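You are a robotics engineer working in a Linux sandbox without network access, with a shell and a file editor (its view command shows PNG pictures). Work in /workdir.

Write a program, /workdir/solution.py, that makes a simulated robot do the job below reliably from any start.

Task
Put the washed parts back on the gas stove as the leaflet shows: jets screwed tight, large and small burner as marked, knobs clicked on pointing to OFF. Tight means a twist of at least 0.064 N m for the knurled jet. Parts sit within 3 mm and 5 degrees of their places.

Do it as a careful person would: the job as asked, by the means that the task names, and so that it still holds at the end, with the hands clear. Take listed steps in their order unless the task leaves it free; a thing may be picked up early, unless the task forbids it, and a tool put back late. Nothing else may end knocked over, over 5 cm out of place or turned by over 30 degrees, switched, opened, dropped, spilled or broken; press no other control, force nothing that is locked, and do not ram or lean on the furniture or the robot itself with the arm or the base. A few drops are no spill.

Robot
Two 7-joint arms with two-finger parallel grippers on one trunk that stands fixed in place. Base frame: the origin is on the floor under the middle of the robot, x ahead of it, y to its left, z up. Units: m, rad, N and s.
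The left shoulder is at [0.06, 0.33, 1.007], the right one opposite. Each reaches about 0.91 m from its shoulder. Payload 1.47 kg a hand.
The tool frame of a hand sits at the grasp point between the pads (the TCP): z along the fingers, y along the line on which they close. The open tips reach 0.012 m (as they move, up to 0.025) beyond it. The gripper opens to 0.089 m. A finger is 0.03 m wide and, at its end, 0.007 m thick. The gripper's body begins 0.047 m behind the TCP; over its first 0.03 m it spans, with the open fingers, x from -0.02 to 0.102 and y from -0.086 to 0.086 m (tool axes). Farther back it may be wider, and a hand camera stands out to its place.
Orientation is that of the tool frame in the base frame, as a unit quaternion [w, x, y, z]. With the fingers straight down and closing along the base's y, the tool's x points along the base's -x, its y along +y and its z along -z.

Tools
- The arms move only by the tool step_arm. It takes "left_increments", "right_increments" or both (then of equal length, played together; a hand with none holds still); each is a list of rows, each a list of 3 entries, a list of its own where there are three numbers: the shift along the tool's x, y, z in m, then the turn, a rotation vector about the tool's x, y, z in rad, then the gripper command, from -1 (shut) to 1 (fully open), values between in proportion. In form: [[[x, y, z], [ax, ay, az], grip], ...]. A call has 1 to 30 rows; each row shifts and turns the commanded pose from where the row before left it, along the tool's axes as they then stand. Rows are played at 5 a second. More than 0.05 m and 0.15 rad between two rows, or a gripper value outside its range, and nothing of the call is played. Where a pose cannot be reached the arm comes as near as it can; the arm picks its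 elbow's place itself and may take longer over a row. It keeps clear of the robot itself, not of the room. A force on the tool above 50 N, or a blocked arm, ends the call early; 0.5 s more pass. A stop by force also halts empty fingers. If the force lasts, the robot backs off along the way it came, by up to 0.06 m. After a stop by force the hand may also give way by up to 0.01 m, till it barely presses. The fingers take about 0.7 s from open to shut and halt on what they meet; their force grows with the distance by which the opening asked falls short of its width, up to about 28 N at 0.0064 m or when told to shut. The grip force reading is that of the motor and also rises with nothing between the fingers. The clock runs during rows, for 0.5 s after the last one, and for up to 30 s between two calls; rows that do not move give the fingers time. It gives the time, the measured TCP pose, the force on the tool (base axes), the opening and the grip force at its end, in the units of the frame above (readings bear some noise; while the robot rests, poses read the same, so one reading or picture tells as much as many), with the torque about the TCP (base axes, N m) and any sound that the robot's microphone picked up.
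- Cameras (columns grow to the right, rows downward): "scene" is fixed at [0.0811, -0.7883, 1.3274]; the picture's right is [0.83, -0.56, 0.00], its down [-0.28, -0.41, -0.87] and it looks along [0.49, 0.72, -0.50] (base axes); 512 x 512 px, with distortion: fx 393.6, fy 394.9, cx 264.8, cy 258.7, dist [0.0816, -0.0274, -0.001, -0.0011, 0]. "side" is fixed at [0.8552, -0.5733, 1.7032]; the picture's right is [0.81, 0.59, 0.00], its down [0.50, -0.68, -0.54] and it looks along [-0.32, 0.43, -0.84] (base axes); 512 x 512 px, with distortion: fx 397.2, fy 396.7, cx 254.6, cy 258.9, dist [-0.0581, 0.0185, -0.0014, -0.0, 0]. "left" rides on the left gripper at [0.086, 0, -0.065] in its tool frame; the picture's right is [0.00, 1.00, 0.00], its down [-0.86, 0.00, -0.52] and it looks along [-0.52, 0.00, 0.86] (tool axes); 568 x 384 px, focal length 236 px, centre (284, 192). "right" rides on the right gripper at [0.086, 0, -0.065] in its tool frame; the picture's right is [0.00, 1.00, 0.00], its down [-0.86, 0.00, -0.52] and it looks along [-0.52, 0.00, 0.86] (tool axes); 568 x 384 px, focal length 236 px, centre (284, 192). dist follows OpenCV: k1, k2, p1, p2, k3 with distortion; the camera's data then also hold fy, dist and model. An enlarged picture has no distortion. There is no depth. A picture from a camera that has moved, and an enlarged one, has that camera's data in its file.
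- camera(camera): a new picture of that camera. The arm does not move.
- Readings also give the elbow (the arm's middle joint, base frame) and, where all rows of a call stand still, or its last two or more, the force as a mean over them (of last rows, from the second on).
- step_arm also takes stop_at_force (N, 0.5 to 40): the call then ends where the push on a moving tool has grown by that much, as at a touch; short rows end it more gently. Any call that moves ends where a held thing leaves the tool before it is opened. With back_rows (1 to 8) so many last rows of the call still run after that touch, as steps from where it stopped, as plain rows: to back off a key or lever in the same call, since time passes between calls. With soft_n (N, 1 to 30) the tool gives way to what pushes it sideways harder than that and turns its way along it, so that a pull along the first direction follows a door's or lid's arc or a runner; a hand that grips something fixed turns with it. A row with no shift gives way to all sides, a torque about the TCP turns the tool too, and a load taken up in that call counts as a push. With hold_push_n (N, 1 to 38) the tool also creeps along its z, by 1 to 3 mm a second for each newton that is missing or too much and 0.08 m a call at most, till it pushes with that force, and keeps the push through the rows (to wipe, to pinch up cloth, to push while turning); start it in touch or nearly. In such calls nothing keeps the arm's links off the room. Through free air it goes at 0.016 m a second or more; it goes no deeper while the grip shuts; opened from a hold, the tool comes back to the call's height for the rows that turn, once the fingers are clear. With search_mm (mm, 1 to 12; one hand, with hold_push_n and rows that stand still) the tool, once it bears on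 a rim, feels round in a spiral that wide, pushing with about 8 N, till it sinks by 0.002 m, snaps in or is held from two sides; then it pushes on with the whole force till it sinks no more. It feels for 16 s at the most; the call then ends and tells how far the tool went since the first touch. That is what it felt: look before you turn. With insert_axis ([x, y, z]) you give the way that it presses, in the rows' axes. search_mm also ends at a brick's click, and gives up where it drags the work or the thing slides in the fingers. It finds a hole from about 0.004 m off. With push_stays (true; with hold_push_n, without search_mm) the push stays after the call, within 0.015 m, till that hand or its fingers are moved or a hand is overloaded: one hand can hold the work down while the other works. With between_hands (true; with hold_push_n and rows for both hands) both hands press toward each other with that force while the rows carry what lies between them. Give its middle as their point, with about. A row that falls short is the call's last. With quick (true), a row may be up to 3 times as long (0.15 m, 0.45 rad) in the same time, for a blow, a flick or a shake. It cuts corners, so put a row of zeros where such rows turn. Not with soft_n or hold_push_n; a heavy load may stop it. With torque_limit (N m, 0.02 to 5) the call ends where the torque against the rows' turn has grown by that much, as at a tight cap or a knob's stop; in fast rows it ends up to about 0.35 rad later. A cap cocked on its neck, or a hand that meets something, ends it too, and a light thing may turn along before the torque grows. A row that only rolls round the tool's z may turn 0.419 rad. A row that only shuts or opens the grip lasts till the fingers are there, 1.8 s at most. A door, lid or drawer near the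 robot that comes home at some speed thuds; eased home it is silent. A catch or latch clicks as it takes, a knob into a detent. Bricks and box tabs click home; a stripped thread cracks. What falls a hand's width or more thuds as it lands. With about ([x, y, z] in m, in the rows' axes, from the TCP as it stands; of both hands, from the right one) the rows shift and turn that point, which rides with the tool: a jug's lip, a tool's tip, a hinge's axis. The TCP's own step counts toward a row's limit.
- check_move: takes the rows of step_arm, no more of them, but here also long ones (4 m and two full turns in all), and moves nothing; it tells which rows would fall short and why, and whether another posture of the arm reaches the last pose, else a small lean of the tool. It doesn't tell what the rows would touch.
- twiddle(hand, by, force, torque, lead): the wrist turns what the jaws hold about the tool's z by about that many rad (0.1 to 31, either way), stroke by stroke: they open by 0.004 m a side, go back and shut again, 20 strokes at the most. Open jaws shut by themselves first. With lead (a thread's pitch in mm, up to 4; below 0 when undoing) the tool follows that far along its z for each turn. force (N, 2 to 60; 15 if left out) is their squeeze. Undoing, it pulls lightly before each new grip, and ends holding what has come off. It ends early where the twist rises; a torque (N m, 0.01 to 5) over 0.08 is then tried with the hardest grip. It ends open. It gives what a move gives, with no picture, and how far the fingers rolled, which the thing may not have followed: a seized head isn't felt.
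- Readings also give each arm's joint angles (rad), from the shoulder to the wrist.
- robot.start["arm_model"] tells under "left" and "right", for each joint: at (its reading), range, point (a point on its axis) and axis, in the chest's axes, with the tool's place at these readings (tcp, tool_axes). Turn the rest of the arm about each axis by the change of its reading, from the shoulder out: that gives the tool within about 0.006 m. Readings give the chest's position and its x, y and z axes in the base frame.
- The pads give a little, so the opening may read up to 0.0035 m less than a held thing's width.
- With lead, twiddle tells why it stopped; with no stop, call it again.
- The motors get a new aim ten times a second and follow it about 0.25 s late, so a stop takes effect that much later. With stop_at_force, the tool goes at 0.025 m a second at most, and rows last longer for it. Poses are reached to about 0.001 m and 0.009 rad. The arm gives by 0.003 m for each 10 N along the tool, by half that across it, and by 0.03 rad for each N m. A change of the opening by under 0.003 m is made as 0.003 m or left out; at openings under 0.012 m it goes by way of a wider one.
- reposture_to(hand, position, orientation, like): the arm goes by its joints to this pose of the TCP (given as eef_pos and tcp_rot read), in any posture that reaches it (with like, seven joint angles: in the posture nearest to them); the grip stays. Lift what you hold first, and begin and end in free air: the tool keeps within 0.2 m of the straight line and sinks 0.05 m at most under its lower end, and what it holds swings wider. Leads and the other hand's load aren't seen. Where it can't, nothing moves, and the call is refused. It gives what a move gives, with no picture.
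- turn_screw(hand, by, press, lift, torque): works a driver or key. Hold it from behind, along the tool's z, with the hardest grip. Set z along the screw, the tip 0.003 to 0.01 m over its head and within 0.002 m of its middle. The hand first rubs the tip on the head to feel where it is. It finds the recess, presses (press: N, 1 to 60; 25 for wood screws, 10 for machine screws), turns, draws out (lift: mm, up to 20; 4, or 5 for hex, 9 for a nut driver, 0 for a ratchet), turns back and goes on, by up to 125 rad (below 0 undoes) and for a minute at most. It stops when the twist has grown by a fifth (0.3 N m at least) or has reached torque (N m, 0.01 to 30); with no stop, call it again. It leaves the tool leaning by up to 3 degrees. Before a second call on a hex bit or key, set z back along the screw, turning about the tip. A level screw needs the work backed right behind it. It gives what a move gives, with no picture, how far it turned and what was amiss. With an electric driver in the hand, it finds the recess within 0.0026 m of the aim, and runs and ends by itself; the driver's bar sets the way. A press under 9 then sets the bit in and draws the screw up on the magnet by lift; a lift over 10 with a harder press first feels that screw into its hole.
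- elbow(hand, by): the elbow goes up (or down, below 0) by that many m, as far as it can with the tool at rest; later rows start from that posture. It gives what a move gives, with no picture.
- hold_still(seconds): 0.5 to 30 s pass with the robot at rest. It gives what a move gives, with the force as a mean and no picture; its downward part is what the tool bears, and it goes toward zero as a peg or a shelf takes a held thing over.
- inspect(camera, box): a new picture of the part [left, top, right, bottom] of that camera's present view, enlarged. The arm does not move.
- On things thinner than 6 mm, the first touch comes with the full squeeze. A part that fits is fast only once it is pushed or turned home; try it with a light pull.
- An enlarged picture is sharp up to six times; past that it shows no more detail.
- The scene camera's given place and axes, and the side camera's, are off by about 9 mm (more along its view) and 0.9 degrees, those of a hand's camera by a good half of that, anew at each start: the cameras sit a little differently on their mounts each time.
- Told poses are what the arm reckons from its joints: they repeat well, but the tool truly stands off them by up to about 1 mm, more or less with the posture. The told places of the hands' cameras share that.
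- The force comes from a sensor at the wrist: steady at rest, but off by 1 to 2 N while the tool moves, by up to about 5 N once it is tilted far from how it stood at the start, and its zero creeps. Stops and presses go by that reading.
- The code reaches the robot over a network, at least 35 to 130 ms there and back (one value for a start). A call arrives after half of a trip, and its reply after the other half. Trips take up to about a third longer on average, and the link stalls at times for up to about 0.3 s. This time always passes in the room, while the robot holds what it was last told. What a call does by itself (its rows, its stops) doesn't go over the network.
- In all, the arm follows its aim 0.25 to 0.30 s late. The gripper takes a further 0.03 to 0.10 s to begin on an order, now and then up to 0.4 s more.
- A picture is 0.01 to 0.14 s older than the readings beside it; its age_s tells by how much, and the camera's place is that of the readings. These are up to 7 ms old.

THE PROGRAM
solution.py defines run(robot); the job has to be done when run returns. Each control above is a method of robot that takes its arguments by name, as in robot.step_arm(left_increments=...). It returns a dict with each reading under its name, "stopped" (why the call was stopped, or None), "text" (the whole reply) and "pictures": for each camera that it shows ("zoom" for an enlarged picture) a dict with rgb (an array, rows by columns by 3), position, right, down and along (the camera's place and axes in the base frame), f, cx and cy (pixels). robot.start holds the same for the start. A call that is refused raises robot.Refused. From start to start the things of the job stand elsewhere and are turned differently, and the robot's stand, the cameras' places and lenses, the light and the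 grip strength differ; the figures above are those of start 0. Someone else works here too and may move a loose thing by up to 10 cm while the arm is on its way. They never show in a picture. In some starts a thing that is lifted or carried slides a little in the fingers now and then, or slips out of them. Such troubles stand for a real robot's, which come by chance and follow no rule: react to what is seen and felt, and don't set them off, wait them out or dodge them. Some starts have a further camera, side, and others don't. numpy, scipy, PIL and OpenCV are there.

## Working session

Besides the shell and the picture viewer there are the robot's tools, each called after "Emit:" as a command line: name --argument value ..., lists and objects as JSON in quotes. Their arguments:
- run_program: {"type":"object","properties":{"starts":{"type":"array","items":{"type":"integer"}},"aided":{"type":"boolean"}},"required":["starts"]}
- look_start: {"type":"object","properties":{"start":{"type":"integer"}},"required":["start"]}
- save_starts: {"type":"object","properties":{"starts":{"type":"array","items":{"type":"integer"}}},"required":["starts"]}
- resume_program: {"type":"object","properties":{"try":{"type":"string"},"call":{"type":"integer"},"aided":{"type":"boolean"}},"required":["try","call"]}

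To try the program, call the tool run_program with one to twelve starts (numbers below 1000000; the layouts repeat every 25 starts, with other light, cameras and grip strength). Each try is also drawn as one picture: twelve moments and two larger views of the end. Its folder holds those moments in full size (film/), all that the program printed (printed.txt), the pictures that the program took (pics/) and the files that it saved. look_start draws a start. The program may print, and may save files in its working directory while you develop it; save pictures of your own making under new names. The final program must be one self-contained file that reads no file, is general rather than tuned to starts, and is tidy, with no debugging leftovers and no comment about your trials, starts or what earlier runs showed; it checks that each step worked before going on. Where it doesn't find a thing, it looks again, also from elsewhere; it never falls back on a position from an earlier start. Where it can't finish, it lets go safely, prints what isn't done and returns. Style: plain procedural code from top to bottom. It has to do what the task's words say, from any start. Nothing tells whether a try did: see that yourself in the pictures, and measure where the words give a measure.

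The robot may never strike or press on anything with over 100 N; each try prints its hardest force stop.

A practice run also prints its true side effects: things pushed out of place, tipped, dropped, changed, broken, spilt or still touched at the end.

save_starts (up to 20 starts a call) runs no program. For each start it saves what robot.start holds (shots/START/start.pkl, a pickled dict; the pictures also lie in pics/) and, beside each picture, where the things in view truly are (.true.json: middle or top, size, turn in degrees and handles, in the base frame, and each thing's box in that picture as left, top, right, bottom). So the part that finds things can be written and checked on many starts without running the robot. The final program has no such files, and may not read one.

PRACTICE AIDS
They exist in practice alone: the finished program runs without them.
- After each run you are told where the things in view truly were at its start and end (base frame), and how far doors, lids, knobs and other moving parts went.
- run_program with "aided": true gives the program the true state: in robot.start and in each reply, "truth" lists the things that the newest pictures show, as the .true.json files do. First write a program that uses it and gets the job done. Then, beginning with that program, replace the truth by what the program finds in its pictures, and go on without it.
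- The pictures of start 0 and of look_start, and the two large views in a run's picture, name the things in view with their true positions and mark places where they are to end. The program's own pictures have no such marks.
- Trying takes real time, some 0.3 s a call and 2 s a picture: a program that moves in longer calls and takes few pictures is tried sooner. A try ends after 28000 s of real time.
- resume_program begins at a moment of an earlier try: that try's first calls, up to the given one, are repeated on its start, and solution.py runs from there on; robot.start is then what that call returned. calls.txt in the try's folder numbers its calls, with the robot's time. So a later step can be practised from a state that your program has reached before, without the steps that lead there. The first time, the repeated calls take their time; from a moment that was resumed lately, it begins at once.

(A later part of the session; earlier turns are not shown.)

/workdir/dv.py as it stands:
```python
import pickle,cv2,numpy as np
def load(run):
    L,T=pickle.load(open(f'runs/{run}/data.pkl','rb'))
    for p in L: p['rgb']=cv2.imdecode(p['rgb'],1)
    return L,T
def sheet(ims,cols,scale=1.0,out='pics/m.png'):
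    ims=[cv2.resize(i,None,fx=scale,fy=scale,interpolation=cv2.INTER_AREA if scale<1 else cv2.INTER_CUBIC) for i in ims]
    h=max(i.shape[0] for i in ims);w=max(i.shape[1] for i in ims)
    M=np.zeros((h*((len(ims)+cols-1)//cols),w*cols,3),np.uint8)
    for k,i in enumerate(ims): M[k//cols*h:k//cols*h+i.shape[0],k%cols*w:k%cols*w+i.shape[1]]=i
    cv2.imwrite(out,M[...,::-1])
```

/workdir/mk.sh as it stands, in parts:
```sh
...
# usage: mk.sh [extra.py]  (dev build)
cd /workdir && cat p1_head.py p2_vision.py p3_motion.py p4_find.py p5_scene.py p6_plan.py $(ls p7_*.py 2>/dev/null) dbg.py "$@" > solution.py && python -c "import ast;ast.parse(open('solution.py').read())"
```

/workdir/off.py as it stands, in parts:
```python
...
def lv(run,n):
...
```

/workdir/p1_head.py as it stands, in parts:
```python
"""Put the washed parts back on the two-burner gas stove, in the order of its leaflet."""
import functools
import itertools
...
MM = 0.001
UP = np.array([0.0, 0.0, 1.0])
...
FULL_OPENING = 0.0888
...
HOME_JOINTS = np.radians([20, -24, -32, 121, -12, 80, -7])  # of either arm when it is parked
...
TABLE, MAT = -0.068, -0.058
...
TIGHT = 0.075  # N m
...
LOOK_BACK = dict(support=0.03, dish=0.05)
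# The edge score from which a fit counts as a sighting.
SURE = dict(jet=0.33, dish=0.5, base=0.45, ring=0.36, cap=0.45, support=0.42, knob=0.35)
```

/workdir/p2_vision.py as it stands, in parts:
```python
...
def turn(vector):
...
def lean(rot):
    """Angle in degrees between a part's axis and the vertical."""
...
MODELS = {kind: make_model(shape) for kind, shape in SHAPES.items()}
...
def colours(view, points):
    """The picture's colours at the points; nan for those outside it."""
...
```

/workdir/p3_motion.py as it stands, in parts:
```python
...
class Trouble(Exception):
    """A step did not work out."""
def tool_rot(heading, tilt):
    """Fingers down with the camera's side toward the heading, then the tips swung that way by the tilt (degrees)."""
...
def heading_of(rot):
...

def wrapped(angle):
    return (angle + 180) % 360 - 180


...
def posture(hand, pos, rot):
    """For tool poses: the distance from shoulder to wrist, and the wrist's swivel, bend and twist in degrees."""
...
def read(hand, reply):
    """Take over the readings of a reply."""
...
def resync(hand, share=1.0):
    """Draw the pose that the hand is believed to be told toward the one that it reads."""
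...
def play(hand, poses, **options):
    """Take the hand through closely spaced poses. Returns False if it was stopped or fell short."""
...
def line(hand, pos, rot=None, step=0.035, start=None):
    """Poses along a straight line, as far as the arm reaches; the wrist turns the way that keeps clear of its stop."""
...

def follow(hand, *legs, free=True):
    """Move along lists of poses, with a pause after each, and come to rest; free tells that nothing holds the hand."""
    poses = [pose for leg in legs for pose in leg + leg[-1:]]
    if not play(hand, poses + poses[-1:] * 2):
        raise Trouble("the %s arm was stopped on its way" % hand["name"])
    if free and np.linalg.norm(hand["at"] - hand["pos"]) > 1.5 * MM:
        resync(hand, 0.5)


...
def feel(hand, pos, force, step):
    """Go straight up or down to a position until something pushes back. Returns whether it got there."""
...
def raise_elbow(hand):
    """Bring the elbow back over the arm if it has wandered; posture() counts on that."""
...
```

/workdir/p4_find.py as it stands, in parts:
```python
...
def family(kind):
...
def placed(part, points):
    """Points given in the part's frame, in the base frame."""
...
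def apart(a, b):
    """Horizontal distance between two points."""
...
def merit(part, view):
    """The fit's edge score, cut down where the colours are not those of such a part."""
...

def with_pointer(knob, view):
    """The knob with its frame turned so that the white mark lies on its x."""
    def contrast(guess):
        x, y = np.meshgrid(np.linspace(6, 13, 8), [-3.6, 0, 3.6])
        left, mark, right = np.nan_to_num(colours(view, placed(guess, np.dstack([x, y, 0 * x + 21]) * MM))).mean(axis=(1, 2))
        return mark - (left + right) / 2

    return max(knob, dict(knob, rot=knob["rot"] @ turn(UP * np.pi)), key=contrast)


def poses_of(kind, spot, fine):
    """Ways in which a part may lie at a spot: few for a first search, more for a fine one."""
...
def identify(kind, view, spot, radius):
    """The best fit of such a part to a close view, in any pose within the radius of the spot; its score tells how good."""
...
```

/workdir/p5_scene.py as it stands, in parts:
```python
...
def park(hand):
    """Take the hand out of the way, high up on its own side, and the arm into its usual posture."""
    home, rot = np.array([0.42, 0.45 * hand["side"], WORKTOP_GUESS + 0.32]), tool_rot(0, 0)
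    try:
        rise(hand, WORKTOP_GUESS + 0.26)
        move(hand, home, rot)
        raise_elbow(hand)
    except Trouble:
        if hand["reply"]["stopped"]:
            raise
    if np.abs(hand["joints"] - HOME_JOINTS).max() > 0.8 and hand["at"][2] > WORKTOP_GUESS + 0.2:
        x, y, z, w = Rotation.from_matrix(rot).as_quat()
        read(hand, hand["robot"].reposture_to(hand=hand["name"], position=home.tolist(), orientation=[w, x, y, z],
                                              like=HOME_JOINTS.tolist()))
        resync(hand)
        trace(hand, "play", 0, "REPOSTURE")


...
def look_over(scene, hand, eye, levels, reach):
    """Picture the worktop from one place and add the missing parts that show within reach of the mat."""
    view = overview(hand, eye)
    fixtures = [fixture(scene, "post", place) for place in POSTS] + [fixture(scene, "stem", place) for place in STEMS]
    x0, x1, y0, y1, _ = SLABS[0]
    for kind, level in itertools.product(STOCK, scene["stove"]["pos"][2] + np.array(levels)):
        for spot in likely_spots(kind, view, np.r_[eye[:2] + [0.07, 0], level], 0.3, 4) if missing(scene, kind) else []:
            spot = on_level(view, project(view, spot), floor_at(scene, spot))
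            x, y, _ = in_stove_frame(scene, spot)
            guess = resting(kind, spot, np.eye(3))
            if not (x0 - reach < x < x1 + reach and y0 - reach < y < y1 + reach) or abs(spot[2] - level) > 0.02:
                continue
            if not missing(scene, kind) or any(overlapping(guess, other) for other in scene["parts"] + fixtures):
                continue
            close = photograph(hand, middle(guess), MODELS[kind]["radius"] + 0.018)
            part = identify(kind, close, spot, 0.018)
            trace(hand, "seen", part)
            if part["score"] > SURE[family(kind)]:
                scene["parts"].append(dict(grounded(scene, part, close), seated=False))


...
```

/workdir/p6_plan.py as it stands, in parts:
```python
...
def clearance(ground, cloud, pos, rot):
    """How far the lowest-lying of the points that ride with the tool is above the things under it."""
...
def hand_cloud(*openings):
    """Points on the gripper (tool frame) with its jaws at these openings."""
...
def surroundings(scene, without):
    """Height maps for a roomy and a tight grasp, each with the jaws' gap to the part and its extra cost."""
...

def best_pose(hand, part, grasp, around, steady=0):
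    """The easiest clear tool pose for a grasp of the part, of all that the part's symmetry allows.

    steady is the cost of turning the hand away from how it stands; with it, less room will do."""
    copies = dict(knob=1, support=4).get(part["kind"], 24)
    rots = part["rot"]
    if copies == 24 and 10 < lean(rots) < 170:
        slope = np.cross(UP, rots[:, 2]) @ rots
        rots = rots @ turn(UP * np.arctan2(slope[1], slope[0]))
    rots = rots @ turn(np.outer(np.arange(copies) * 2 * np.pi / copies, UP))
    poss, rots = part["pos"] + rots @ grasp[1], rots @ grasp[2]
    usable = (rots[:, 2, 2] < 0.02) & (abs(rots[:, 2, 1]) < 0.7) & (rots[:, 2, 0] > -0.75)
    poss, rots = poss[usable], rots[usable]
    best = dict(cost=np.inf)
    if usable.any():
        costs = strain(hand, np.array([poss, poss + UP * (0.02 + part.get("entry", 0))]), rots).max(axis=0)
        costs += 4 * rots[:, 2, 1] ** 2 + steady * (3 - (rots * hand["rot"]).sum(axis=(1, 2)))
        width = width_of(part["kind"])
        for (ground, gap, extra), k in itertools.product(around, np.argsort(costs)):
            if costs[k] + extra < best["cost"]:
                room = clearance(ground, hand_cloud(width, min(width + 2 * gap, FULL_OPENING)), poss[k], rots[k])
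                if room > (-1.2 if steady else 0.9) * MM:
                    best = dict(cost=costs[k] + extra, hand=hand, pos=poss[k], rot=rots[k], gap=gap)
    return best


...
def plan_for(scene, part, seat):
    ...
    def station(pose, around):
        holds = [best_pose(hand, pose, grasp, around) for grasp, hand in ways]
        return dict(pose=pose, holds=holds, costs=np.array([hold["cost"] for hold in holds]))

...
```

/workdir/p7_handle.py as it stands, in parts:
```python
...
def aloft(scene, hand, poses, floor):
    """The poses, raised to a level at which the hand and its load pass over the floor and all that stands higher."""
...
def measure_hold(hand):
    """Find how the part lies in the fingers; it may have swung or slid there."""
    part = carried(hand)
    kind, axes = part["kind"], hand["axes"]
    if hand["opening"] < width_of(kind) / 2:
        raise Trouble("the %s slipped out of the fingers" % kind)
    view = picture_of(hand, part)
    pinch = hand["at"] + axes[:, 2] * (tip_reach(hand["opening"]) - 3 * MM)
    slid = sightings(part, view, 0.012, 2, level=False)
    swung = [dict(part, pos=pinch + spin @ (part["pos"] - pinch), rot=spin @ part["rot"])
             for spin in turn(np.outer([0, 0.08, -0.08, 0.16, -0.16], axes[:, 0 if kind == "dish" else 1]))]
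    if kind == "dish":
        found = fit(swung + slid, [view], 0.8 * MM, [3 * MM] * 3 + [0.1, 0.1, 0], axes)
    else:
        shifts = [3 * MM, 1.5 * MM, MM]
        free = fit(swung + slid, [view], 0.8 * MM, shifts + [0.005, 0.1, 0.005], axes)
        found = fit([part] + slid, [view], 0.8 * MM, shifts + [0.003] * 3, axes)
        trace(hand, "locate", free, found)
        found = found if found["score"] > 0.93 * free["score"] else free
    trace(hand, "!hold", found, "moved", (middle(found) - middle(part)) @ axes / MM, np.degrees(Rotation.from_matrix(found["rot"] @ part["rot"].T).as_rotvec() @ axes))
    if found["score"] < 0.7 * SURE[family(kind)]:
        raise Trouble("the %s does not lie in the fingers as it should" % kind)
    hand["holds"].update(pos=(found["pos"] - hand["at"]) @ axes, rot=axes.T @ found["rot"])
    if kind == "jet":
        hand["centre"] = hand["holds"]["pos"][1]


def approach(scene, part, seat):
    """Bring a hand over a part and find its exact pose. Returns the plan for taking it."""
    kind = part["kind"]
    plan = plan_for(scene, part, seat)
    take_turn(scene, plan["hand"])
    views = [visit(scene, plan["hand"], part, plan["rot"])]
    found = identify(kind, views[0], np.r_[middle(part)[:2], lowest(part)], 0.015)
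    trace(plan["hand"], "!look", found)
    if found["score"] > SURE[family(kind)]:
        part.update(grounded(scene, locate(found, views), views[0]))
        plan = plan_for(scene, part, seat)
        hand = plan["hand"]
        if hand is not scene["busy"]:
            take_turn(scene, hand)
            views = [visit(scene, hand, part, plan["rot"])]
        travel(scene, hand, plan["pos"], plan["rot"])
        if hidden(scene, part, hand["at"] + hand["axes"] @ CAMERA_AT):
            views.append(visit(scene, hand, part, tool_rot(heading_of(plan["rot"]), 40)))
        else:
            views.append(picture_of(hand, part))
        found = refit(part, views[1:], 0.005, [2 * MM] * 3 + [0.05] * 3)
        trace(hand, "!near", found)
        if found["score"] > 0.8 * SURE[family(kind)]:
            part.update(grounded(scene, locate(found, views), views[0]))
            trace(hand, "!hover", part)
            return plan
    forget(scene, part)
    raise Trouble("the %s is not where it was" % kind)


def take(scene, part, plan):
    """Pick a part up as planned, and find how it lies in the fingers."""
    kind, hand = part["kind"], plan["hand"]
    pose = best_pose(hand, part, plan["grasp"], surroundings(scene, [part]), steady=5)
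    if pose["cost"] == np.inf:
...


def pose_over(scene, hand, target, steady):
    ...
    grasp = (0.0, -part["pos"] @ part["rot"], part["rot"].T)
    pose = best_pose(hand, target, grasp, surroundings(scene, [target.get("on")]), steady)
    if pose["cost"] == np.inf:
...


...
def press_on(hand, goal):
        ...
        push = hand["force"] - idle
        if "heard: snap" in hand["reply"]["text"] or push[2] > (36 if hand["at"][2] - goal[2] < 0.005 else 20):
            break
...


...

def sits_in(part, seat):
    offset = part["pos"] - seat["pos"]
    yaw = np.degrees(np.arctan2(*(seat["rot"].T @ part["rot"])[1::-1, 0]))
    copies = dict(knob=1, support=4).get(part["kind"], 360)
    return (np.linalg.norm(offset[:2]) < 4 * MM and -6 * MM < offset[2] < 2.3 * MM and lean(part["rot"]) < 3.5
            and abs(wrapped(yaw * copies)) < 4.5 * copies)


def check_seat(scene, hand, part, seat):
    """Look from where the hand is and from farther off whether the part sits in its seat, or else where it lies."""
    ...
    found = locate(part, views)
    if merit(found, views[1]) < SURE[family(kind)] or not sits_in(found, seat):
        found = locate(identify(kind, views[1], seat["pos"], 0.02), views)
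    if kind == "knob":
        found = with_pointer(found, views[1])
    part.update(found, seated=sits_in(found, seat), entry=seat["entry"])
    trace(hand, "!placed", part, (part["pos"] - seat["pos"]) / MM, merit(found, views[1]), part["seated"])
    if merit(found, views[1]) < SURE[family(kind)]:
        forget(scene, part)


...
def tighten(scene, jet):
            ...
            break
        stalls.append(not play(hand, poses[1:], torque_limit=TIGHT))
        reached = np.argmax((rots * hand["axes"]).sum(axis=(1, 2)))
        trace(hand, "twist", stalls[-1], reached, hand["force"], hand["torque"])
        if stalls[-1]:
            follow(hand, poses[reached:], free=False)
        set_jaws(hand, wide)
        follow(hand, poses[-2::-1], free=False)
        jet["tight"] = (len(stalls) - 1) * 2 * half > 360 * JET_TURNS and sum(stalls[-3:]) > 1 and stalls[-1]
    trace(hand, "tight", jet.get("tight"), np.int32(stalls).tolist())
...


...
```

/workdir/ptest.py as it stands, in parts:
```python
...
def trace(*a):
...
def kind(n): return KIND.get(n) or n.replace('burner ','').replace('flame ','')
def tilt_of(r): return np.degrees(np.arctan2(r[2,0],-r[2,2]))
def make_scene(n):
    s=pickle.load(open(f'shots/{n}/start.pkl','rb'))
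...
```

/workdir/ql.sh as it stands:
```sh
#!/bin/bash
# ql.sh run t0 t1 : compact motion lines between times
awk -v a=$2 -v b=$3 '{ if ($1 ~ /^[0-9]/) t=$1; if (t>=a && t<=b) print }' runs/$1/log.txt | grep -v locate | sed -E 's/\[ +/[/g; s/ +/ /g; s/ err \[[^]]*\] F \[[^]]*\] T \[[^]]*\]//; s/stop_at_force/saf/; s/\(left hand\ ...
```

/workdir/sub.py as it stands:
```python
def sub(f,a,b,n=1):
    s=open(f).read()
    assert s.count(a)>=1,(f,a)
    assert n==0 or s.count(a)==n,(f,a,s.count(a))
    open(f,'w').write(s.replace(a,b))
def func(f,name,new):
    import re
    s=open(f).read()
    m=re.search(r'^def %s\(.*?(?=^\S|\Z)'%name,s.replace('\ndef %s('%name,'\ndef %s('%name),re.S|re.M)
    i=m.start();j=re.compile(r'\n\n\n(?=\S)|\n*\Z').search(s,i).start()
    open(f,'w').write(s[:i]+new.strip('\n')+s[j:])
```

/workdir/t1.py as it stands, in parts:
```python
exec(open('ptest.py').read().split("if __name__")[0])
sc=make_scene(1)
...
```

```bash
cd /workdir && for s in 0 1 2 3 4 6 8; do echo -n "$s: "; grep -E '!placed jet' runs/020_start$s/log.txt | sed -E 's/.*jet\[\[ *([-0-9.]+) +([-0-9.]+).*yaw (.*)/y=\2 yaw \3;/' | tr '\n' ' '; echo; done; grep -A9 -m2 strokes runs/020_start1/log.txt | tail -9 | sed -E 's/\[ +/[/g; s/ +/ /g; s/ q .*\] / /' | cut -c1-200;  grep -A40 -m2 strokes runs/020_start1/log.txt | tail -31 | sed -E 's/\[ +/[/g; s/ +/ /g; s/ q .*\] / /' | cut -c1-150
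```

```text
0: y=0.0828 yaw 55.0; y=-0.1015 yaw -24.0; 
1: y=0.0255 yaw 76.0; y=-0.1587 yaw -86.0; 
2: y=-0.0162 yaw -34.0; y=-0.2004 yaw 96.0; 
3: y=-0.0183 yaw -152.0; y=-0.2019 yaw 112.0; 
4: y=0.033 yaw 50.0; y=-0.1497 yaw -128.0; y=-0.1509 yaw -126.0; 
6: y=0.0269 yaw -79.0; y=-0.157 yaw -81.0; 
8: y=0.0336 yaw -86.0; y=-0.1504 yaw 74.0; 
 395.3 r n14 at [0.7485 -0.1574 0.875 ] h74 t10 err [-0.6 0. -0.1] F [0.1 0.2 -0.8] T [-0.01 0. 0.02] w 27.3 
 396.7 r n4 at [0.7496 -0.1574 0.8752] h74 t10 err [-0.1 0.1 0.1] F [0.2 0.5 -0.5] T [-0.06 0.03 0.02] w 27.3 
 398.7 r n7 at [0.7492 -0.1573 0.8569] h74 t10 err [0. 0.2 0.2] F [0.1 0.4 -0.4] T [-0.04 0.01 0.01] w 27.3 {'stop_at_force': 4} 
 400.8 r n7 at [0.749 -0.1572 0.8519] h74 t10 err [-0.2 0.3 1.2] F [0. -0.1 -0.4] T [0.02 -0.01 0.02] w 27.3 {'stop_at_force': 4} 
 402.2 r n4 at [0.749 -0.1568 0.8504] h74 t10 err [-0.1 0.6 -0.4] F [0.5 0.3 -0.3] T [-0.03 0.07 0.03] w 27.3 
 403.5 r n2 at [0.7483 -0.1569 0.8505] h74 t10 err [-0.8 0.5 -0.3] F [-2. -0.1 -0.1] T [-0.07 0.06 0.02] w 14.9 
 404.7 r n15 at [0.7487 -0.1571 0.8505] h61 t10 err [-0.6 2.7 0. ] F [-0.1 0.8 0.5] T [-0.08 0.06 -0.02] w 14.9 {'torque_limit': 0.075} stopped in row 3 (right hand): the torque grew by the amount ask
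# r twist True 2 [-0.1 0.8 0.5] [-0.08 0.06 -0.02]
 408.7 r n17 at [0.7495 -0.1614 0.8502] h-46 t10 err [0.2 -1.6 -0.3] F [-1.4 -3.2 0.3] T [0.01 0.21 0.08] w 14.9 
 409.9 r n2 at [0.7501 -0.1597 0.8513] h-46 t10 err [0.8 0.1 0.8] F [0.6 -0.1 0.6] T [0.02 0.09 0. ] w 26.5 
 414.2 r n18 at [0.7494 -0.1575 0.8507] h74 t10 err [0.3 -0.1 -0.1] F [0.1 -0.3 -0.3] T [0.05 0. 0.02] w 26.5 
 415.6 r n2 at [0.748 -0.1569 0.8507] h74 t10 err [-1.4 0.6 0. ] F [-2.9 0.3 0.6] T [-0.04 0.06 0.01] w 14.9 
 417.4 r n15 at [0.7492 -0.1572 0.8507] h51 t10 err [-0.1 2.6 0.2] F [-0.7 0.1 -0.5] T [0.02 0.04 0.01] w 14.9 {'torque_limit': 0.075} stopped in row 
# r twist True 3 [-0.7 0.1 -0.5] [0.02 0.04 0.01]
 421.2 r n16 at [0.7492 -0.1613 0.8503] h-46 t10 err [-0.1 -1.5 -0.2] F [-2.2 -2.1 1.5] T [0.04 0.19 0.04] w 14.9 
 422.4 r n2 at [0.7497 -0.16 0.8507] h-46 t10 err [0.4 -0.2 0.2] F [0.6 0.1 0.3] T [0. 0.1 0. ] w 26.7 
 426.7 r n18 at [0.7491 -0.1576 0.8509] h74 t10 err [0. -0.2 0.1] F [0.5 0. -0.3] T [0. 0.07 0.03] w 26.7 
 427.9 r n2 at [0.7481 -0.1571 0.8508] h74 t10 err [-1. 0.5 -0.1] F [-2.4 -0.4 -0.1] T [0.07 0.13 0.04] w 14.9 
 432.1 r n15 at [0.7494 -0.1606 0.8502] h-37 t10 err [0.1 -0.8 -0.3] F [0. 0.1 0.3] T [-0.02 0.11 -0.01] w 14.9 {'torque_limit': 0.075} stopped in row
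# r twist True 14 [0. 0.1 0.3] [-0.02 0.11 -0.01]
 433.7 r n5 at [0.7491 -0.1608 0.8503] h-46 t10 err [-0.2 -1. -0.2] F [-2.9 -2. 1.3] T [0.02 0.06 0.04] w 14.9 
 434.9 r n2 at [0.7494 -0.1598 0.8504] h-46 t10 err [0.1 -0. -0.1] F [0.5 -0.1 0.6] T [0.03 0.08 0.01] w 26.7 
 439.2 r n18 at [0.749 -0.1573 0.8507] h74 t10 err [-0.1 0.1 -0.1] F [0.4 -0.4 -0.4] T [0.07 0.05 0.03] w 26.7 
 440.6 r n2 at [0.7482 -0.1569 0.8508] h74 t10 err [-0.8 0.4 0.1] F [-2.6 0. -0.1] T [0.06 0.06 0.01] w 14.9 
 443.9 r n15 at [0.75 -0.1601 0.8504] h-17 t10 err [0.7 -0.3 -0.1] F [0.2 -1.1 0.2] T [-0.01 0.03 0. ] w 14.9 {'torque_limit': 0.075} stopped in row 1
# r twist True 11 [0.2 -1.1 0.2] [-0.01 0.03 0. ]
 446.2 r n8 at [0.7492 -0.161 0.8505] h-47 t10 err [-0.1 -1.2 0. ] F [0.9 -2.3 0.7] T [-0.05 0.08 0.01] w 14.9 
 447.4 r n2 at [0.7495 -0.1603 0.8506] h-46 t10 err [0.2 -0.5 0.1] F [0.2 -0.2 0.4] T [0.04 0.03 0.02] w 26.7 
 451.7 r n18 at [0.7489 -0.1574 0.8506] h74 t10 err [-0.2 0. -0.2] F [-0.1 0.2 -0.8] T [-0.01 -0.02 0.01] w 26.7 
 453.1 r n2 at [0.7481 -0.1572 0.8504] h74 t10 err [-0.8 0.2 -0.2] F [-2.3 0.3 -0.2] T [-0.02 0.09 0.03] w 14.9 
 453.9 r n15 at [0.7481 -0.157 0.8504] h73 t10 err [-1.2 2.8 -0.1] F [-1.5 0.1 -0.4] T [-0.01 0.06 0.01] w 14.9 {'torque_limit': 0.075} stopped in row
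# r twist True 0 [-1.5 0.1 -0.4] [-0.01 0.06 0.01]
 458.4 r n19 at [0.7492 -0.1608 0.8503] h-46 t10 err [-0.1 -1. -0.2] F [-2.2 -2.1 0.3] T [0.02 0.21 0.03] w 14.9 
 459.6 r n2 at [0.7502 -0.1596 0.8511] h-46 t10 err [0.9 0.2 0.6] F [0.3 0.3 0.3] T [-0.04 0.05 0.01] w 26.7 
 463.8 r n18 at [0.7494 -0.1573 0.8505] h74 t10 err [0.3 0.1 -0.3] F [-0.3 0. -0.5] T [0.01 -0.06 0.01] w 26.7 
 465.0 r n2 at [0.7486 -0.1568 0.8503] h74 t10 err [-0.8 0.5 -0.2] F [-3.7 -0.5 0.4] T [-0.03 -0.03 0.03] w 14.9 
 470.3 r n15 at [0.7496 -0.1611 0.8507] h-46 t10 err [0.3 -1.3 0.2] F [-3. -2.9 0.5] T [0.02 0.03 0.05] w 14.9 {'torque_limit': 0.075} 
# r twist False 15 [-3. -2.9 0.5] [0.02 0.03 0.05]
 471.9 r n2 at [0.7495 -0.1611 0.8507] h-46 t10 err [0.2 -1.3 0.2] F [0.6 -0.1 0.3] T [0.01 0.1 0.01] w 26.7 
 476.2 r n18 at [0.7492 -0.1579 0.8511] h74 t10 err [0.1 -0.5 0.3] F [-0.2 0.4 -0.3] T [-0.04 -0.03 0.01] w 26.7 
```

```bash
cd /workdir && python - <<'E'
import re,glob
import numpy as np
for f in sorted(glob.glob('/workdir/runs/020_*/log.txt')):
    L=open(f).read().split('\n')
    for i,l in enumerate(L):
        if ' pressed ' in l:
            j=i-1
            while not L[j].startswith('#'): j-=1
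            out=[]
            for m in L[j+1:i]:
                g=re.search(r'at \[(.*?)\].* F \[(.*?)\]',m);p=np.array(g[1].split(),float);F=np.array(g[2].split(),float)
                if F[2]>1.5 or out: out.append('%.0f:%.0f(%.0f)%s'%(p[2]*1e3-854,F[2],np.hypot(*F[:2]),'!' if 'snap' in m else ''))
            print(f.split('/')[-2][4:],' '.join(out))
E
```

```text
start0 11:2(2) 11:5(4) 11:7(4) 11:10(5) 11:13(5) 11:14(3) 11:17(4) 10:19(4) 14:-1(1)
start0 10:2(2) 10:5(4) 10:8(3) 10:10(5) 2:-2(6) -1:2(1) -1:4(1) -1:7(3) -1:10(4) -1:12(3) -2:15(4) -2:16(4)! -2:-5(3)
start0 9:2(1) 9:5(3) 9:7(3) 9:10(3) -0:-1(2) -2:0(0) -2:3(1) -2:6(2) -2:8(3) -2:11(2) -3:14(4) -4:16(4)! -4:-5(3)
start1 9:2(0) 9:5(3) 2:-2(2) 0:-1(1) -2:-1(1) -3:1(0) -3:3(0) -3:6(2) -3:8(2) -3:11(4) -3:12(2) -3:15(3) -4:16(2)! -4:-4(4)
start1 8:3(1) 8:6(3) 8:8(3) 8:10(3) -2:-1(2) -3:1(3) -3:4(0) -3:7(1) -3:10(2) -3:13(3) -3:15(3) -4:16(1)! -4:-4(4)
start2 9:2(0) 8:6(1) 8:7(2) 8:9(2) 8:12(3) 8:14(3) 8:17(4) -4:2(7)! -4:-4(4)
start2 -2:3(1) -2:6(2) -2:8(1) -2:11(2) -2:14(4) -2:16(3) -3:17(3)! -3:-6(4)
start4 14:4(1) 14:7(2) 13:9(2) 13:12(3) 13:14(4) 13:17(5) 2:4(2) 2:7(1) 1:9(1) 1:11(2) 0:13(2)! 0:-5(6)
start4 -3:3(1) -3:5(2) -3:8(2) -3:11(4) -3:13(4) -3:16(4) -4:17(3)! -4:-6(3)
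start8 9:2(2) 9:6(1) 9:7(2) 9:9(2) 8:12(2) 8:13(1) 8:16(2) 8:18(2) 8:20(2) -4:5(8)! -4:-6(4)
start8 8:3(2) 5:0(2) 3:1(2) 1:1(1) -1:1(2) -3:1(2) -3:4(1) -3:8(2) -3:10(1) -3:12(3) -3:15(2) -3:18(3) -4:17(1)! -4:-6(3)
```

```bash
cd /workdir && cat > st2.py <<'E'
import re,glob,sys,collections
import numpy as np
run=sys.argv[1]
D=collections.defaultdict(list);P=collections.defaultdict(list)
for f in sorted(glob.glob(f'/workdir/runs/{run}_*/log.txt')):
    for l in open(f):
        m=re.match(r'# (\S) seen ([a-z ]+)\[\[(.*?)\] l(\S+) y(\S+) s(\S+)\](.*)',l)
        if m: D[m[2].split()[-1]].append(float(m[6]))
        m=re.match(r'# (\S) !placed ([a-z ]+)\[.*\] (\S+) (True|False)',l)
        if m: P[m[2].split()[-1]].append(round(float(m[3]),2))
for k,v in D.items(): print('seen %-8s'%k,np.histogram(v,np.r_[0,np.arange(0.15,0.66,0.05),1])[0], ' placed',sorted(P[k])[:7])
print('bins           0 .15 .2 .25 .3 .35 .4 .45 .5 .55 .6 .65+')
E
python st2.py 020; grep -h "seen .* cap" runs/020_*/log.txt | grep -E 's0.(2[6-9]|3|4)' | sed -E 's/\[ +/[/g; s/ +/ /g' | head -20;  grep -h "seen support" runs/020_*/log.txt | grep -E 's0.(3[6-9]|4)' | sed -E 's/\[ +/[/g; s/ +/ /g' | head -20
```

```text
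seen support  [ 4  6 14  6  9  2  0  0  2 12 16  3]  placed [0.5, 0.5, 0.52, 0.52, 0.52, 0.52, 0.53]
seen dish     [ 0  0  0  0  0  0  0  0  1  1  3 20]  placed [0.46, 0.46, 0.46, 0.47, 0.47, 0.49, 0.5]
seen base     [33 15 13  1  1  0  0  0  0  0  4 20]  placed [0.44, 0.46, 0.46, 0.49, 0.52, 0.52, 0.53]
seen ring     [1 0 2 0 0 0 0 4 2 5 8 7]  placed [0.41, 0.46, 0.47, 0.48, 0.5, 0.51, 0.51]
seen cap      [142  75  35  24   2   0   1   2   2   6   3  19]  placed [0.37, 0.39, 0.4, 0.4, 0.41, 0.41, 0.42]
seen knob     [ 4  8  8 50 11  0  2  5  6 13  4  4]  placed [0.5, 0.53, 0.55, 0.58, 0.58, 0.59, 0.6]
seen jet      [9 0 2 0 0 1 3 6 4 4 0 0]  placed [0.38, 0.39, 0.41, 0.42, 0.44, 0.44, 0.44]
bins           0 .15 .2 .25 .3 .35 .4 .45 .5 .55 .6 .65+
# r seen large cap[[0.9513 -0.1516 0.7447] l9.2 y0 s0.26]
# l seen large cap[[0.938 -0.1203 0.7484] l15.4 y0 s0.27]
# l seen small cap[[0.9563 -0.1748 0.7434] l24.3 y-0 s0.33]
# r seen large cap[[0.9428 -0.1601 0.7456] l27.5 y-3 s0.28]
# r seen large cap[[0.9405 -0.1069 0.7459] l30.6 y4 s0.28]
# l seen small cap[[0.8536 0.4885 0.7469] l24.0 y2 s0.30]
# r seen large cap[[0.943 -0.1602 0.7453] l28.3 y-3 s0.28]
# r seen large cap[[0.9405 -0.1068 0.7436] l29.6 y4 s0.27]
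# l seen small cap[[0.854 0.4902 0.7449] l17.1 y2 s0.27]
# l seen large cap[[0.9395 -0.1212 0.7458] l9.3 y-0 s0.26]
# l seen small cap[[0.9556 -0.1749 0.7452] l26.3 y-1 s0.34]
# r seen large cap[[0.943 -0.1602 0.7445] l27.2 y-3 s0.29]
# l seen large cap[[0.9096 -0.0411 0.7561] l35.6 y2 s0.28]
# l seen large cap[[0.787 0.0947 0.7572] l25.4 y0 s0.44]
# l seen large cap[[0.9093 -0.0412 0.7564] l35.5 y2 s0.28]
# r seen large cap[[0.935 -0.0761 0.7437] l17.6 y0 s0.28]
# r seen large cap[[0.9638 -0.1953 0.7439] l12.7 y-1 s0.26]
# r seen large cap[[0.9645 -0.1959 0.742 ] l13.3 y-2 s0.26]
# r seen large cap[[0.9642 -0.1954 0.7428] l13.2 y-2 s0.26]
# l seen support[[0.4857 0.2856 0.7488] l1.5 y26 s0.36]
# l seen support[[0.4865 0.2852 0.7487] l1.5 y67 s0.37]
```

```bash
cd /workdir && cat > /tmp/a.py <<'E'
exec(open('/workdir/off.py').read())
import re
def contrast(guess,view):
    x, y = np.meshgrid(np.linspace(6, 13, 8), [-3.6, 0, 3.6])
    left, mark, right = np.nan_to_num(colours(view, placed(guess, np.dstack([x, y, 0 * x + 21]) * MM))).mean(axis=(1, 2))
    return np.round([left,mark,right])
for f in sorted(glob.glob('/workdir/runs/020_*/log.txt')):
    run=f.split('/')[-2]
    for l in open(f):
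        m=re.match(r'# (\S) (!look|!placed) knob\[\[(.*?)\] l(\S+) y(\S+) s(\S+)\].* ov(\d+)',l)
        if m:
            v=lv(run,int(m[7]));pos=np.array(m[3].split(),float)
            p=identify('knob',v,pos,0.01)
            print(run[4:],m[2],m[4],round(p['score'],2),contrast(p,v),contrast(dict(p,rot=p['rot']@turn(UP*np.pi)),v))
E
python /tmp/a.py | awk 'NR%2==1'
```

```text
start0 !look 25.0 0.55 [ 89. 212.  48.] [ 53.  91. 109.]
start0 !look 0.4 0.6 [ 78. 243.  65.] [65. 90. 69.]
start0 !placed 0.0 0.74 [ 81. 229.  73.] [ 62. 104.  77.]
start1 !look 0.6 0.77 [109. 255. 103.] [ 85. 105.  91.]
start1 !look 23.1 0.61 [ 71. 239.  77.] [62. 65. 58.]
start1 !placed 0.0 0.72 [112. 255. 115.] [ 93. 107.  90.]
start1 !placed 0.0 0.77 [136. 254. 127.] [112. 142. 115.]
start2 !placed 0.0 0.7 [ 67. 232.  59.] [48. 67. 61.]
start2 !placed 0.0 0.72 [ 74. 237.  75.] [61. 79. 66.]
start2 !placed 0.0 0.78 [ 76. 220.  75.] [60. 81. 67.]
start4 !placed 0.0 0.76 [ 81. 229.  63.] [56. 82. 72.]
start4 !placed 0.0 0.76 [ 80. 250.  71.] [64. 91. 74.]
start4 !placed 0.0 0.73 [ 92. 233.  64.] [66. 98. 75.]
start8 !placed 0.0 0.73 [120. 254. 104.] [ 88. 118. 106.]
start8 !placed 0.0 0.7 [104. 254.  94.] [ 81. 105.  91.]
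start8 !placed 0.0 0.73 [101. 230.  80.] [ 75. 103.  82.]
```

```bash
cd /workdir && python - <<'E'
from sub import *
sub('p1_head.py','''# The edge score from which a fit counts as a sighting.
SURE = dict(jet=0.33, dish=0.5, base=0.45, ring=0.36, cap=0.45, support=0.42, knob=0.35)''','''# The edge scores from which a fit counts: for a part that is searched for, and for one seen just where it is expected.
SURE = dict(jet=0.33, dish=0.48, base=0.45, ring=0.36, cap=0.42, support=0.41, knob=0.35)
LIKELY = dict(jet=0.25, dish=0.33, base=0.3, ring=0.28, cap=0.25, support=0.38, knob=0.3)''')
sub('p7_handle.py','found["score"] < 0.7 * SURE[family(kind)]','found["score"] < LIKELY[family(kind)]')
sub('p7_handle.py','found["score"] > 0.8 * SURE[family(kind)]','found["score"] > LIKELY[family(kind)]')
sub('p7_handle.py','if merit(found, views[1]) < SURE[family(kind)] or not','if merit(found, views[1]) < LIKELY[family(kind)] or not')
sub('p7_handle.py','''    if merit(found, views[1]) < SURE[family(kind)]:
        forget''','''    if merit(found, views[1]) < (LIKELY if part["seated"] else SURE)[family(kind)]:
        forget''')
func('p7_handle.py','sits_in','''
def sits_in(part, seat):
    offset = part["pos"] - seat["pos"]
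    yaw = np.degrees(np.arctan2(*(seat["rot"].T @ part["rot"])[1::-1, 0]))
    copies = dict(knob=1, support=4).get(part["kind"], 360)
    level = lean(part["rot"]) < max(4.5, np.degrees(1.6 * MM / MODELS[part["kind"]]["radius"]))
    return (level and np.linalg.norm(offset[:2]) < 4 * MM and -6 * MM < offset[2] < 2.3 * MM
            and abs(wrapped(yaw * copies)) < 4.5 * copies)
''')
func('p4_find.py','with_pointer','''
def with_pointer(knob, view):
    """The knob with its frame turned so that the white mark lies on its x; its score is cut down if it shows none."""
    def contrast(guess):
        x, y = np.meshgrid(np.linspace(6, 13, 8), [-3.6, 0, 3.6])
        left, mark, right = np.nan_to_num(colours(view, placed(guess, np.dstack([x, y, 0 * x + 21]) * MM))).mean(axis=(1, 2))
        return mark - (left + right) / 2

    knob = max(knob, dict(knob, rot=knob["rot"] @ turn(UP * np.pi)), key=contrast)
    return knob if contrast(knob) > 45 else dict(knob, score=0.3 * knob["score"])
''')
sub('p5_scene.py','if not (x0 - reach < x < x1 + reach and','if not (x0 - reach < x < x1 + 0.07 and')
# room parameter
sub('p6_plan.py','def best_pose(hand, part, grasp, around, steady=0):','def best_pose(hand, part, grasp, around, room, steady=0):')
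sub('p6_plan.py','''    steady is the cost of turning the hand away from how it stands; with it, less room will do."""''','''    room is the clearance that the fingers need, steady the cost of turning the hand away from how it stands."""''')
sub('p6_plan.py','''                room = clearance(ground, hand_cloud(width, min(width + 2 * gap, FULL_OPENING)), poss[k], rots[k])
                if room > (-1.2 if steady else 0.9) * MM:''','''                if clearance(ground, hand_cloud(width, min(width + 2 * gap, FULL_OPENING)), poss[k], rots[k]) > room:''')
sub('p6_plan.py','best_pose(hand, pose, grasp, around) for','best_pose(hand, pose, grasp, around, 0.9 * MM) for')
sub('p7_handle.py','surroundings(scene, [part]), steady=5)','surroundings(scene, [part]), -1.2 * MM, steady=5)')
sub('p7_handle.py','surroundings(scene, [target.get("on")]), steady)','surroundings(scene, [target.get("on")]), -2.5 * MM, steady)')
# stalls
sub('p7_handle.py','''        stalls.append(not play(hand, poses[1:], torque_limit=TIGHT))
        reached = np.argmax((rots * hand["axes"]).sum(axis=(1, 2)))
        trace(hand, "twist", stalls[-1], reached, hand["force"], hand["torque"])
        if stalls[-1]:
            follow(hand, poses[reached:], free=False)
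''','''        play(hand, poses[1:], torque_limit=TIGHT)
        reached = np.argmax((rots * hand["axes"]).sum(axis=(1, 2)))
        stalls.append(reached < 4)
        trace(hand, "twist", stalls[-1], reached, hand["force"], hand["torque"])
        if reached < len(poses) - 1:
            follow(hand, poses[reached:], free=False)
''')
sub('p7_handle.py','and sum(stalls[-3:]) > 1 and stalls[-1]','and all(stalls[-2:])')
sub('p7_handle.py','< 0.005 else 20):','< 0.005 else 24):')
# posture
sub('p3_motion.py','''def wrapped(''','''def tilt_of(rot):
    return np.degrees(np.arctan2(rot[2, 0], -rot[2, 2]))


def wrapped(''')
sub('p3_motion.py','''def follow(''','''def ways_to(hand, pos, rot):
    """Lists of poses that lead to a pose: the straight way, then ways with the tool more and more upright meanwhile."""
    start = (hand["pos"], hand["rot"])
    yield [start] + line(hand, pos, rot, 0.03)
    for most in (35, 20, 0):
        first, last = ((p, tool_rot(heading_of(r), min(tilt_of(r), most))) for p, r in (start, (pos, rot)))
        yield [start] + line(hand, *first) + line(hand, *last, 0.03, first) + line(hand, pos, rot, 0.03, last)


def least_bend(hand, poses):
    """How near to straight the wrist comes at these poses; passing through straight would flip it over."""
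    return posture(hand, *map(np.array, zip(*poses)))[2].min()


def follow(''')
func('p7_handle.py','travel','''
def way_across(scene, hand, pos, rot):
    """Poses that lead to above a pose, clear of the things under them and with the wrist well bent."""
    far = apart(pos, hand["pos"]) > 0.02 or np.abs(rot - hand["rot"]).max() > 0.3
    ways = []
    for way in ways_to(hand, pos, rot):
        ways.append(aloft(scene, hand, way, MAT + MODELS["support"]["height"] if far else TABLE))
        if not far or least_bend(hand, ways[-1]) > min(18, least_bend(hand, [ways[-1][0], ways[-1][-1]]) - 2):
            return ways[-1]
    return max(ways, key=lambda way: least_bend(hand, way))


def travel(scene, hand, pos, rot):
    """Go up, across and down toward a pose, but stay clear above all that is known to be there."""
    flipped = hand["joints"][5] < 0 or (abs(hand["joints"][2]) > 1.3 and apart(pos, hand["pos"]) > 0.15)
    for retry in (False, True):
        if retry or (flipped and not hand["holds"]):
            park(hand)
        raise_elbow(hand)
        across = way_across(scene, hand, pos, rot)
        end = aloft(scene, hand, [(pos, rot)], TABLE)[0][0]
        try:
            follow(hand, line(hand, np.r_[hand["pos"][:2], across[0][0][2]], step=0.012), across)
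            if hand["pos"][2] > end[2] + MM:
                if not feel(hand, end, 6, 5 * MM):
                    raise Trouble("the %s hand met something on its way down" % hand["name"])
                follow(hand, [(hand["pos"], hand["rot"])])
            return
        except Trouble:
            if retry or hand["reply"]["stopped"]:
                raise
''')
sub('p5_scene.py','''        read(hand, hand["robot"].reposture_to(hand=hand["name"], position=home.tolist(), orientation=[w, x, y, z],
                                              like=HOME_JOINTS.tolist()))
        resync(hand)
''','''        with contextlib.suppress(hand["robot"].Refused):
            read(hand, hand["robot"].reposture_to(hand=hand["name"], position=home.tolist(), orientation=[w, x, y, z],
                                                  like=HOME_JOINTS.tolist()))
            resync(hand)
''')
sub('p1_head.py','import functools','import contextlib\nimport functools')
sub('ptest.py',"def tilt_of(r): return np.degrees(np.arctan2(r[2,0],-r[2,2]))\n","")
E
./mk.sh; grep -n "out of reach" runs/020_*/log.txt | grep -v ELBOW | sed -E 's/\[ +/[/g; s/ +/ /g; s/ err \[[^]]*\] F \[[^]]*\] T \[[^]]*\]//' | cut -c1-260; ./ql.sh 020_start1 1270 1330 | grep -vE "n[1-7] " | head -30
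```

```text
runs/020_start11/log.txt:147: 249.2 r n15 at [0.5131 0.0857 0.8621] h-24 t77 w 14.8 q [77 93 -56 28 159 -74 -75] e0.01 est 0.497 [-83 79 -137] right hand out of reach, approached as far as the arm can: row 9 (row 9: the arm is stretched; short by 0.002 m and 0
 1276.7 r n12 at [0.5148 0.0713 0.8474] h-6 t0 w 10.0 q [34 34 9 91 -6 56 51] e-0.02 est 0.537 [0 55 -48] {'saf': 8} 
# r !hold knob[[0.5146 0.0716 0.8058] l0.2 y-6 s0.61] moved [-0.1759 -0.3868 0.5063] [0.0419 -0.2969 0.0534] ov179 TRUE err [-1.4 0.6 -1.7] tilt 0 yaw
 1281.3 r n11 at [0.5769 -0.0215 0.8667] h0 t0 w 10.0 q [24 31 8 92 -5 57 34] e-0.01 est 0.536 [0 57 -31] 
# r !mate stem[[0.6223 -0.0212 0.8071] l0.0 y0 s0.74] [0.3807 0.0075 -0. ] ov180
 1286.3 r n9 at [0.622 -0.0217 0.8769] h0 t0 w 10.0 q [24 39 7 78 -5 64 32] e-0.01 est 0.576 [0 64 -29] 
# r !hold knob[[0.622 -0.0215 0.8356] l0.1 y0 s0.64] moved [0.225 0.0594 0.0466] [0.015 -0.0167 0.0232] ov181 TRUE err [0. 0.5 -1.9] tilt 0 yaw -90.0
 1291.0 r n11 at [0.6224 -0.022 0.8665] h0 t0 w 10.0 q [24 39 7 78 -6 63 32] e-0.01 est 0.574 [0 62 -29] {'saf': 5} 
 1315.0 r n9 at [0.6219 -0.0214 0.85 ] h0 t0 w 10.0 q [24 40 7 80 -6 60 32] e-0.01 est 0.571 [0 60 -29] 
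# r pressed [-1.6 -0.8 17.2] [-0.6128 -0.0806 -1.489 ] 3.6
# r !down knob[[0.6219 -0.0211 0.8087] l0.1 y0 s-1.00] [-0.3128 0.0194 -1.489 ] True TRUE err [-0. 0.9 -1.8] tilt 0 yaw -90.0
 1326.7 r n9 at [0.5765 -0.0218 0.9086] h0 t0 w 88.8 q [24 29 8 89 -5 63 33] e-0.01 est 0.545 [0 63 -31] 
# r !placed knob[[0.6217 -0.0209 0.8089] l0.0 y-0 s0.68] [-0.664 0.3121 -1.2816] 0.6773 True ov183 TRUE err [-0.3 1.1 -1.6] tilt 0 yaw -90.0
# l plan cost 0.4 gap 8 pick h-10 t25 end h0 t0 -> knob[[0.6378 0.0528 0.8071] l0.0 y0 s-1.00] 4.4274 3
 1329.5 r n8 at [0.5765 -0.0215 1.0005] h0 t0 w 88.8 q [25 26 8 77 -4 77 33] e-0.01 est 0.577 [0 77 -31] 
```

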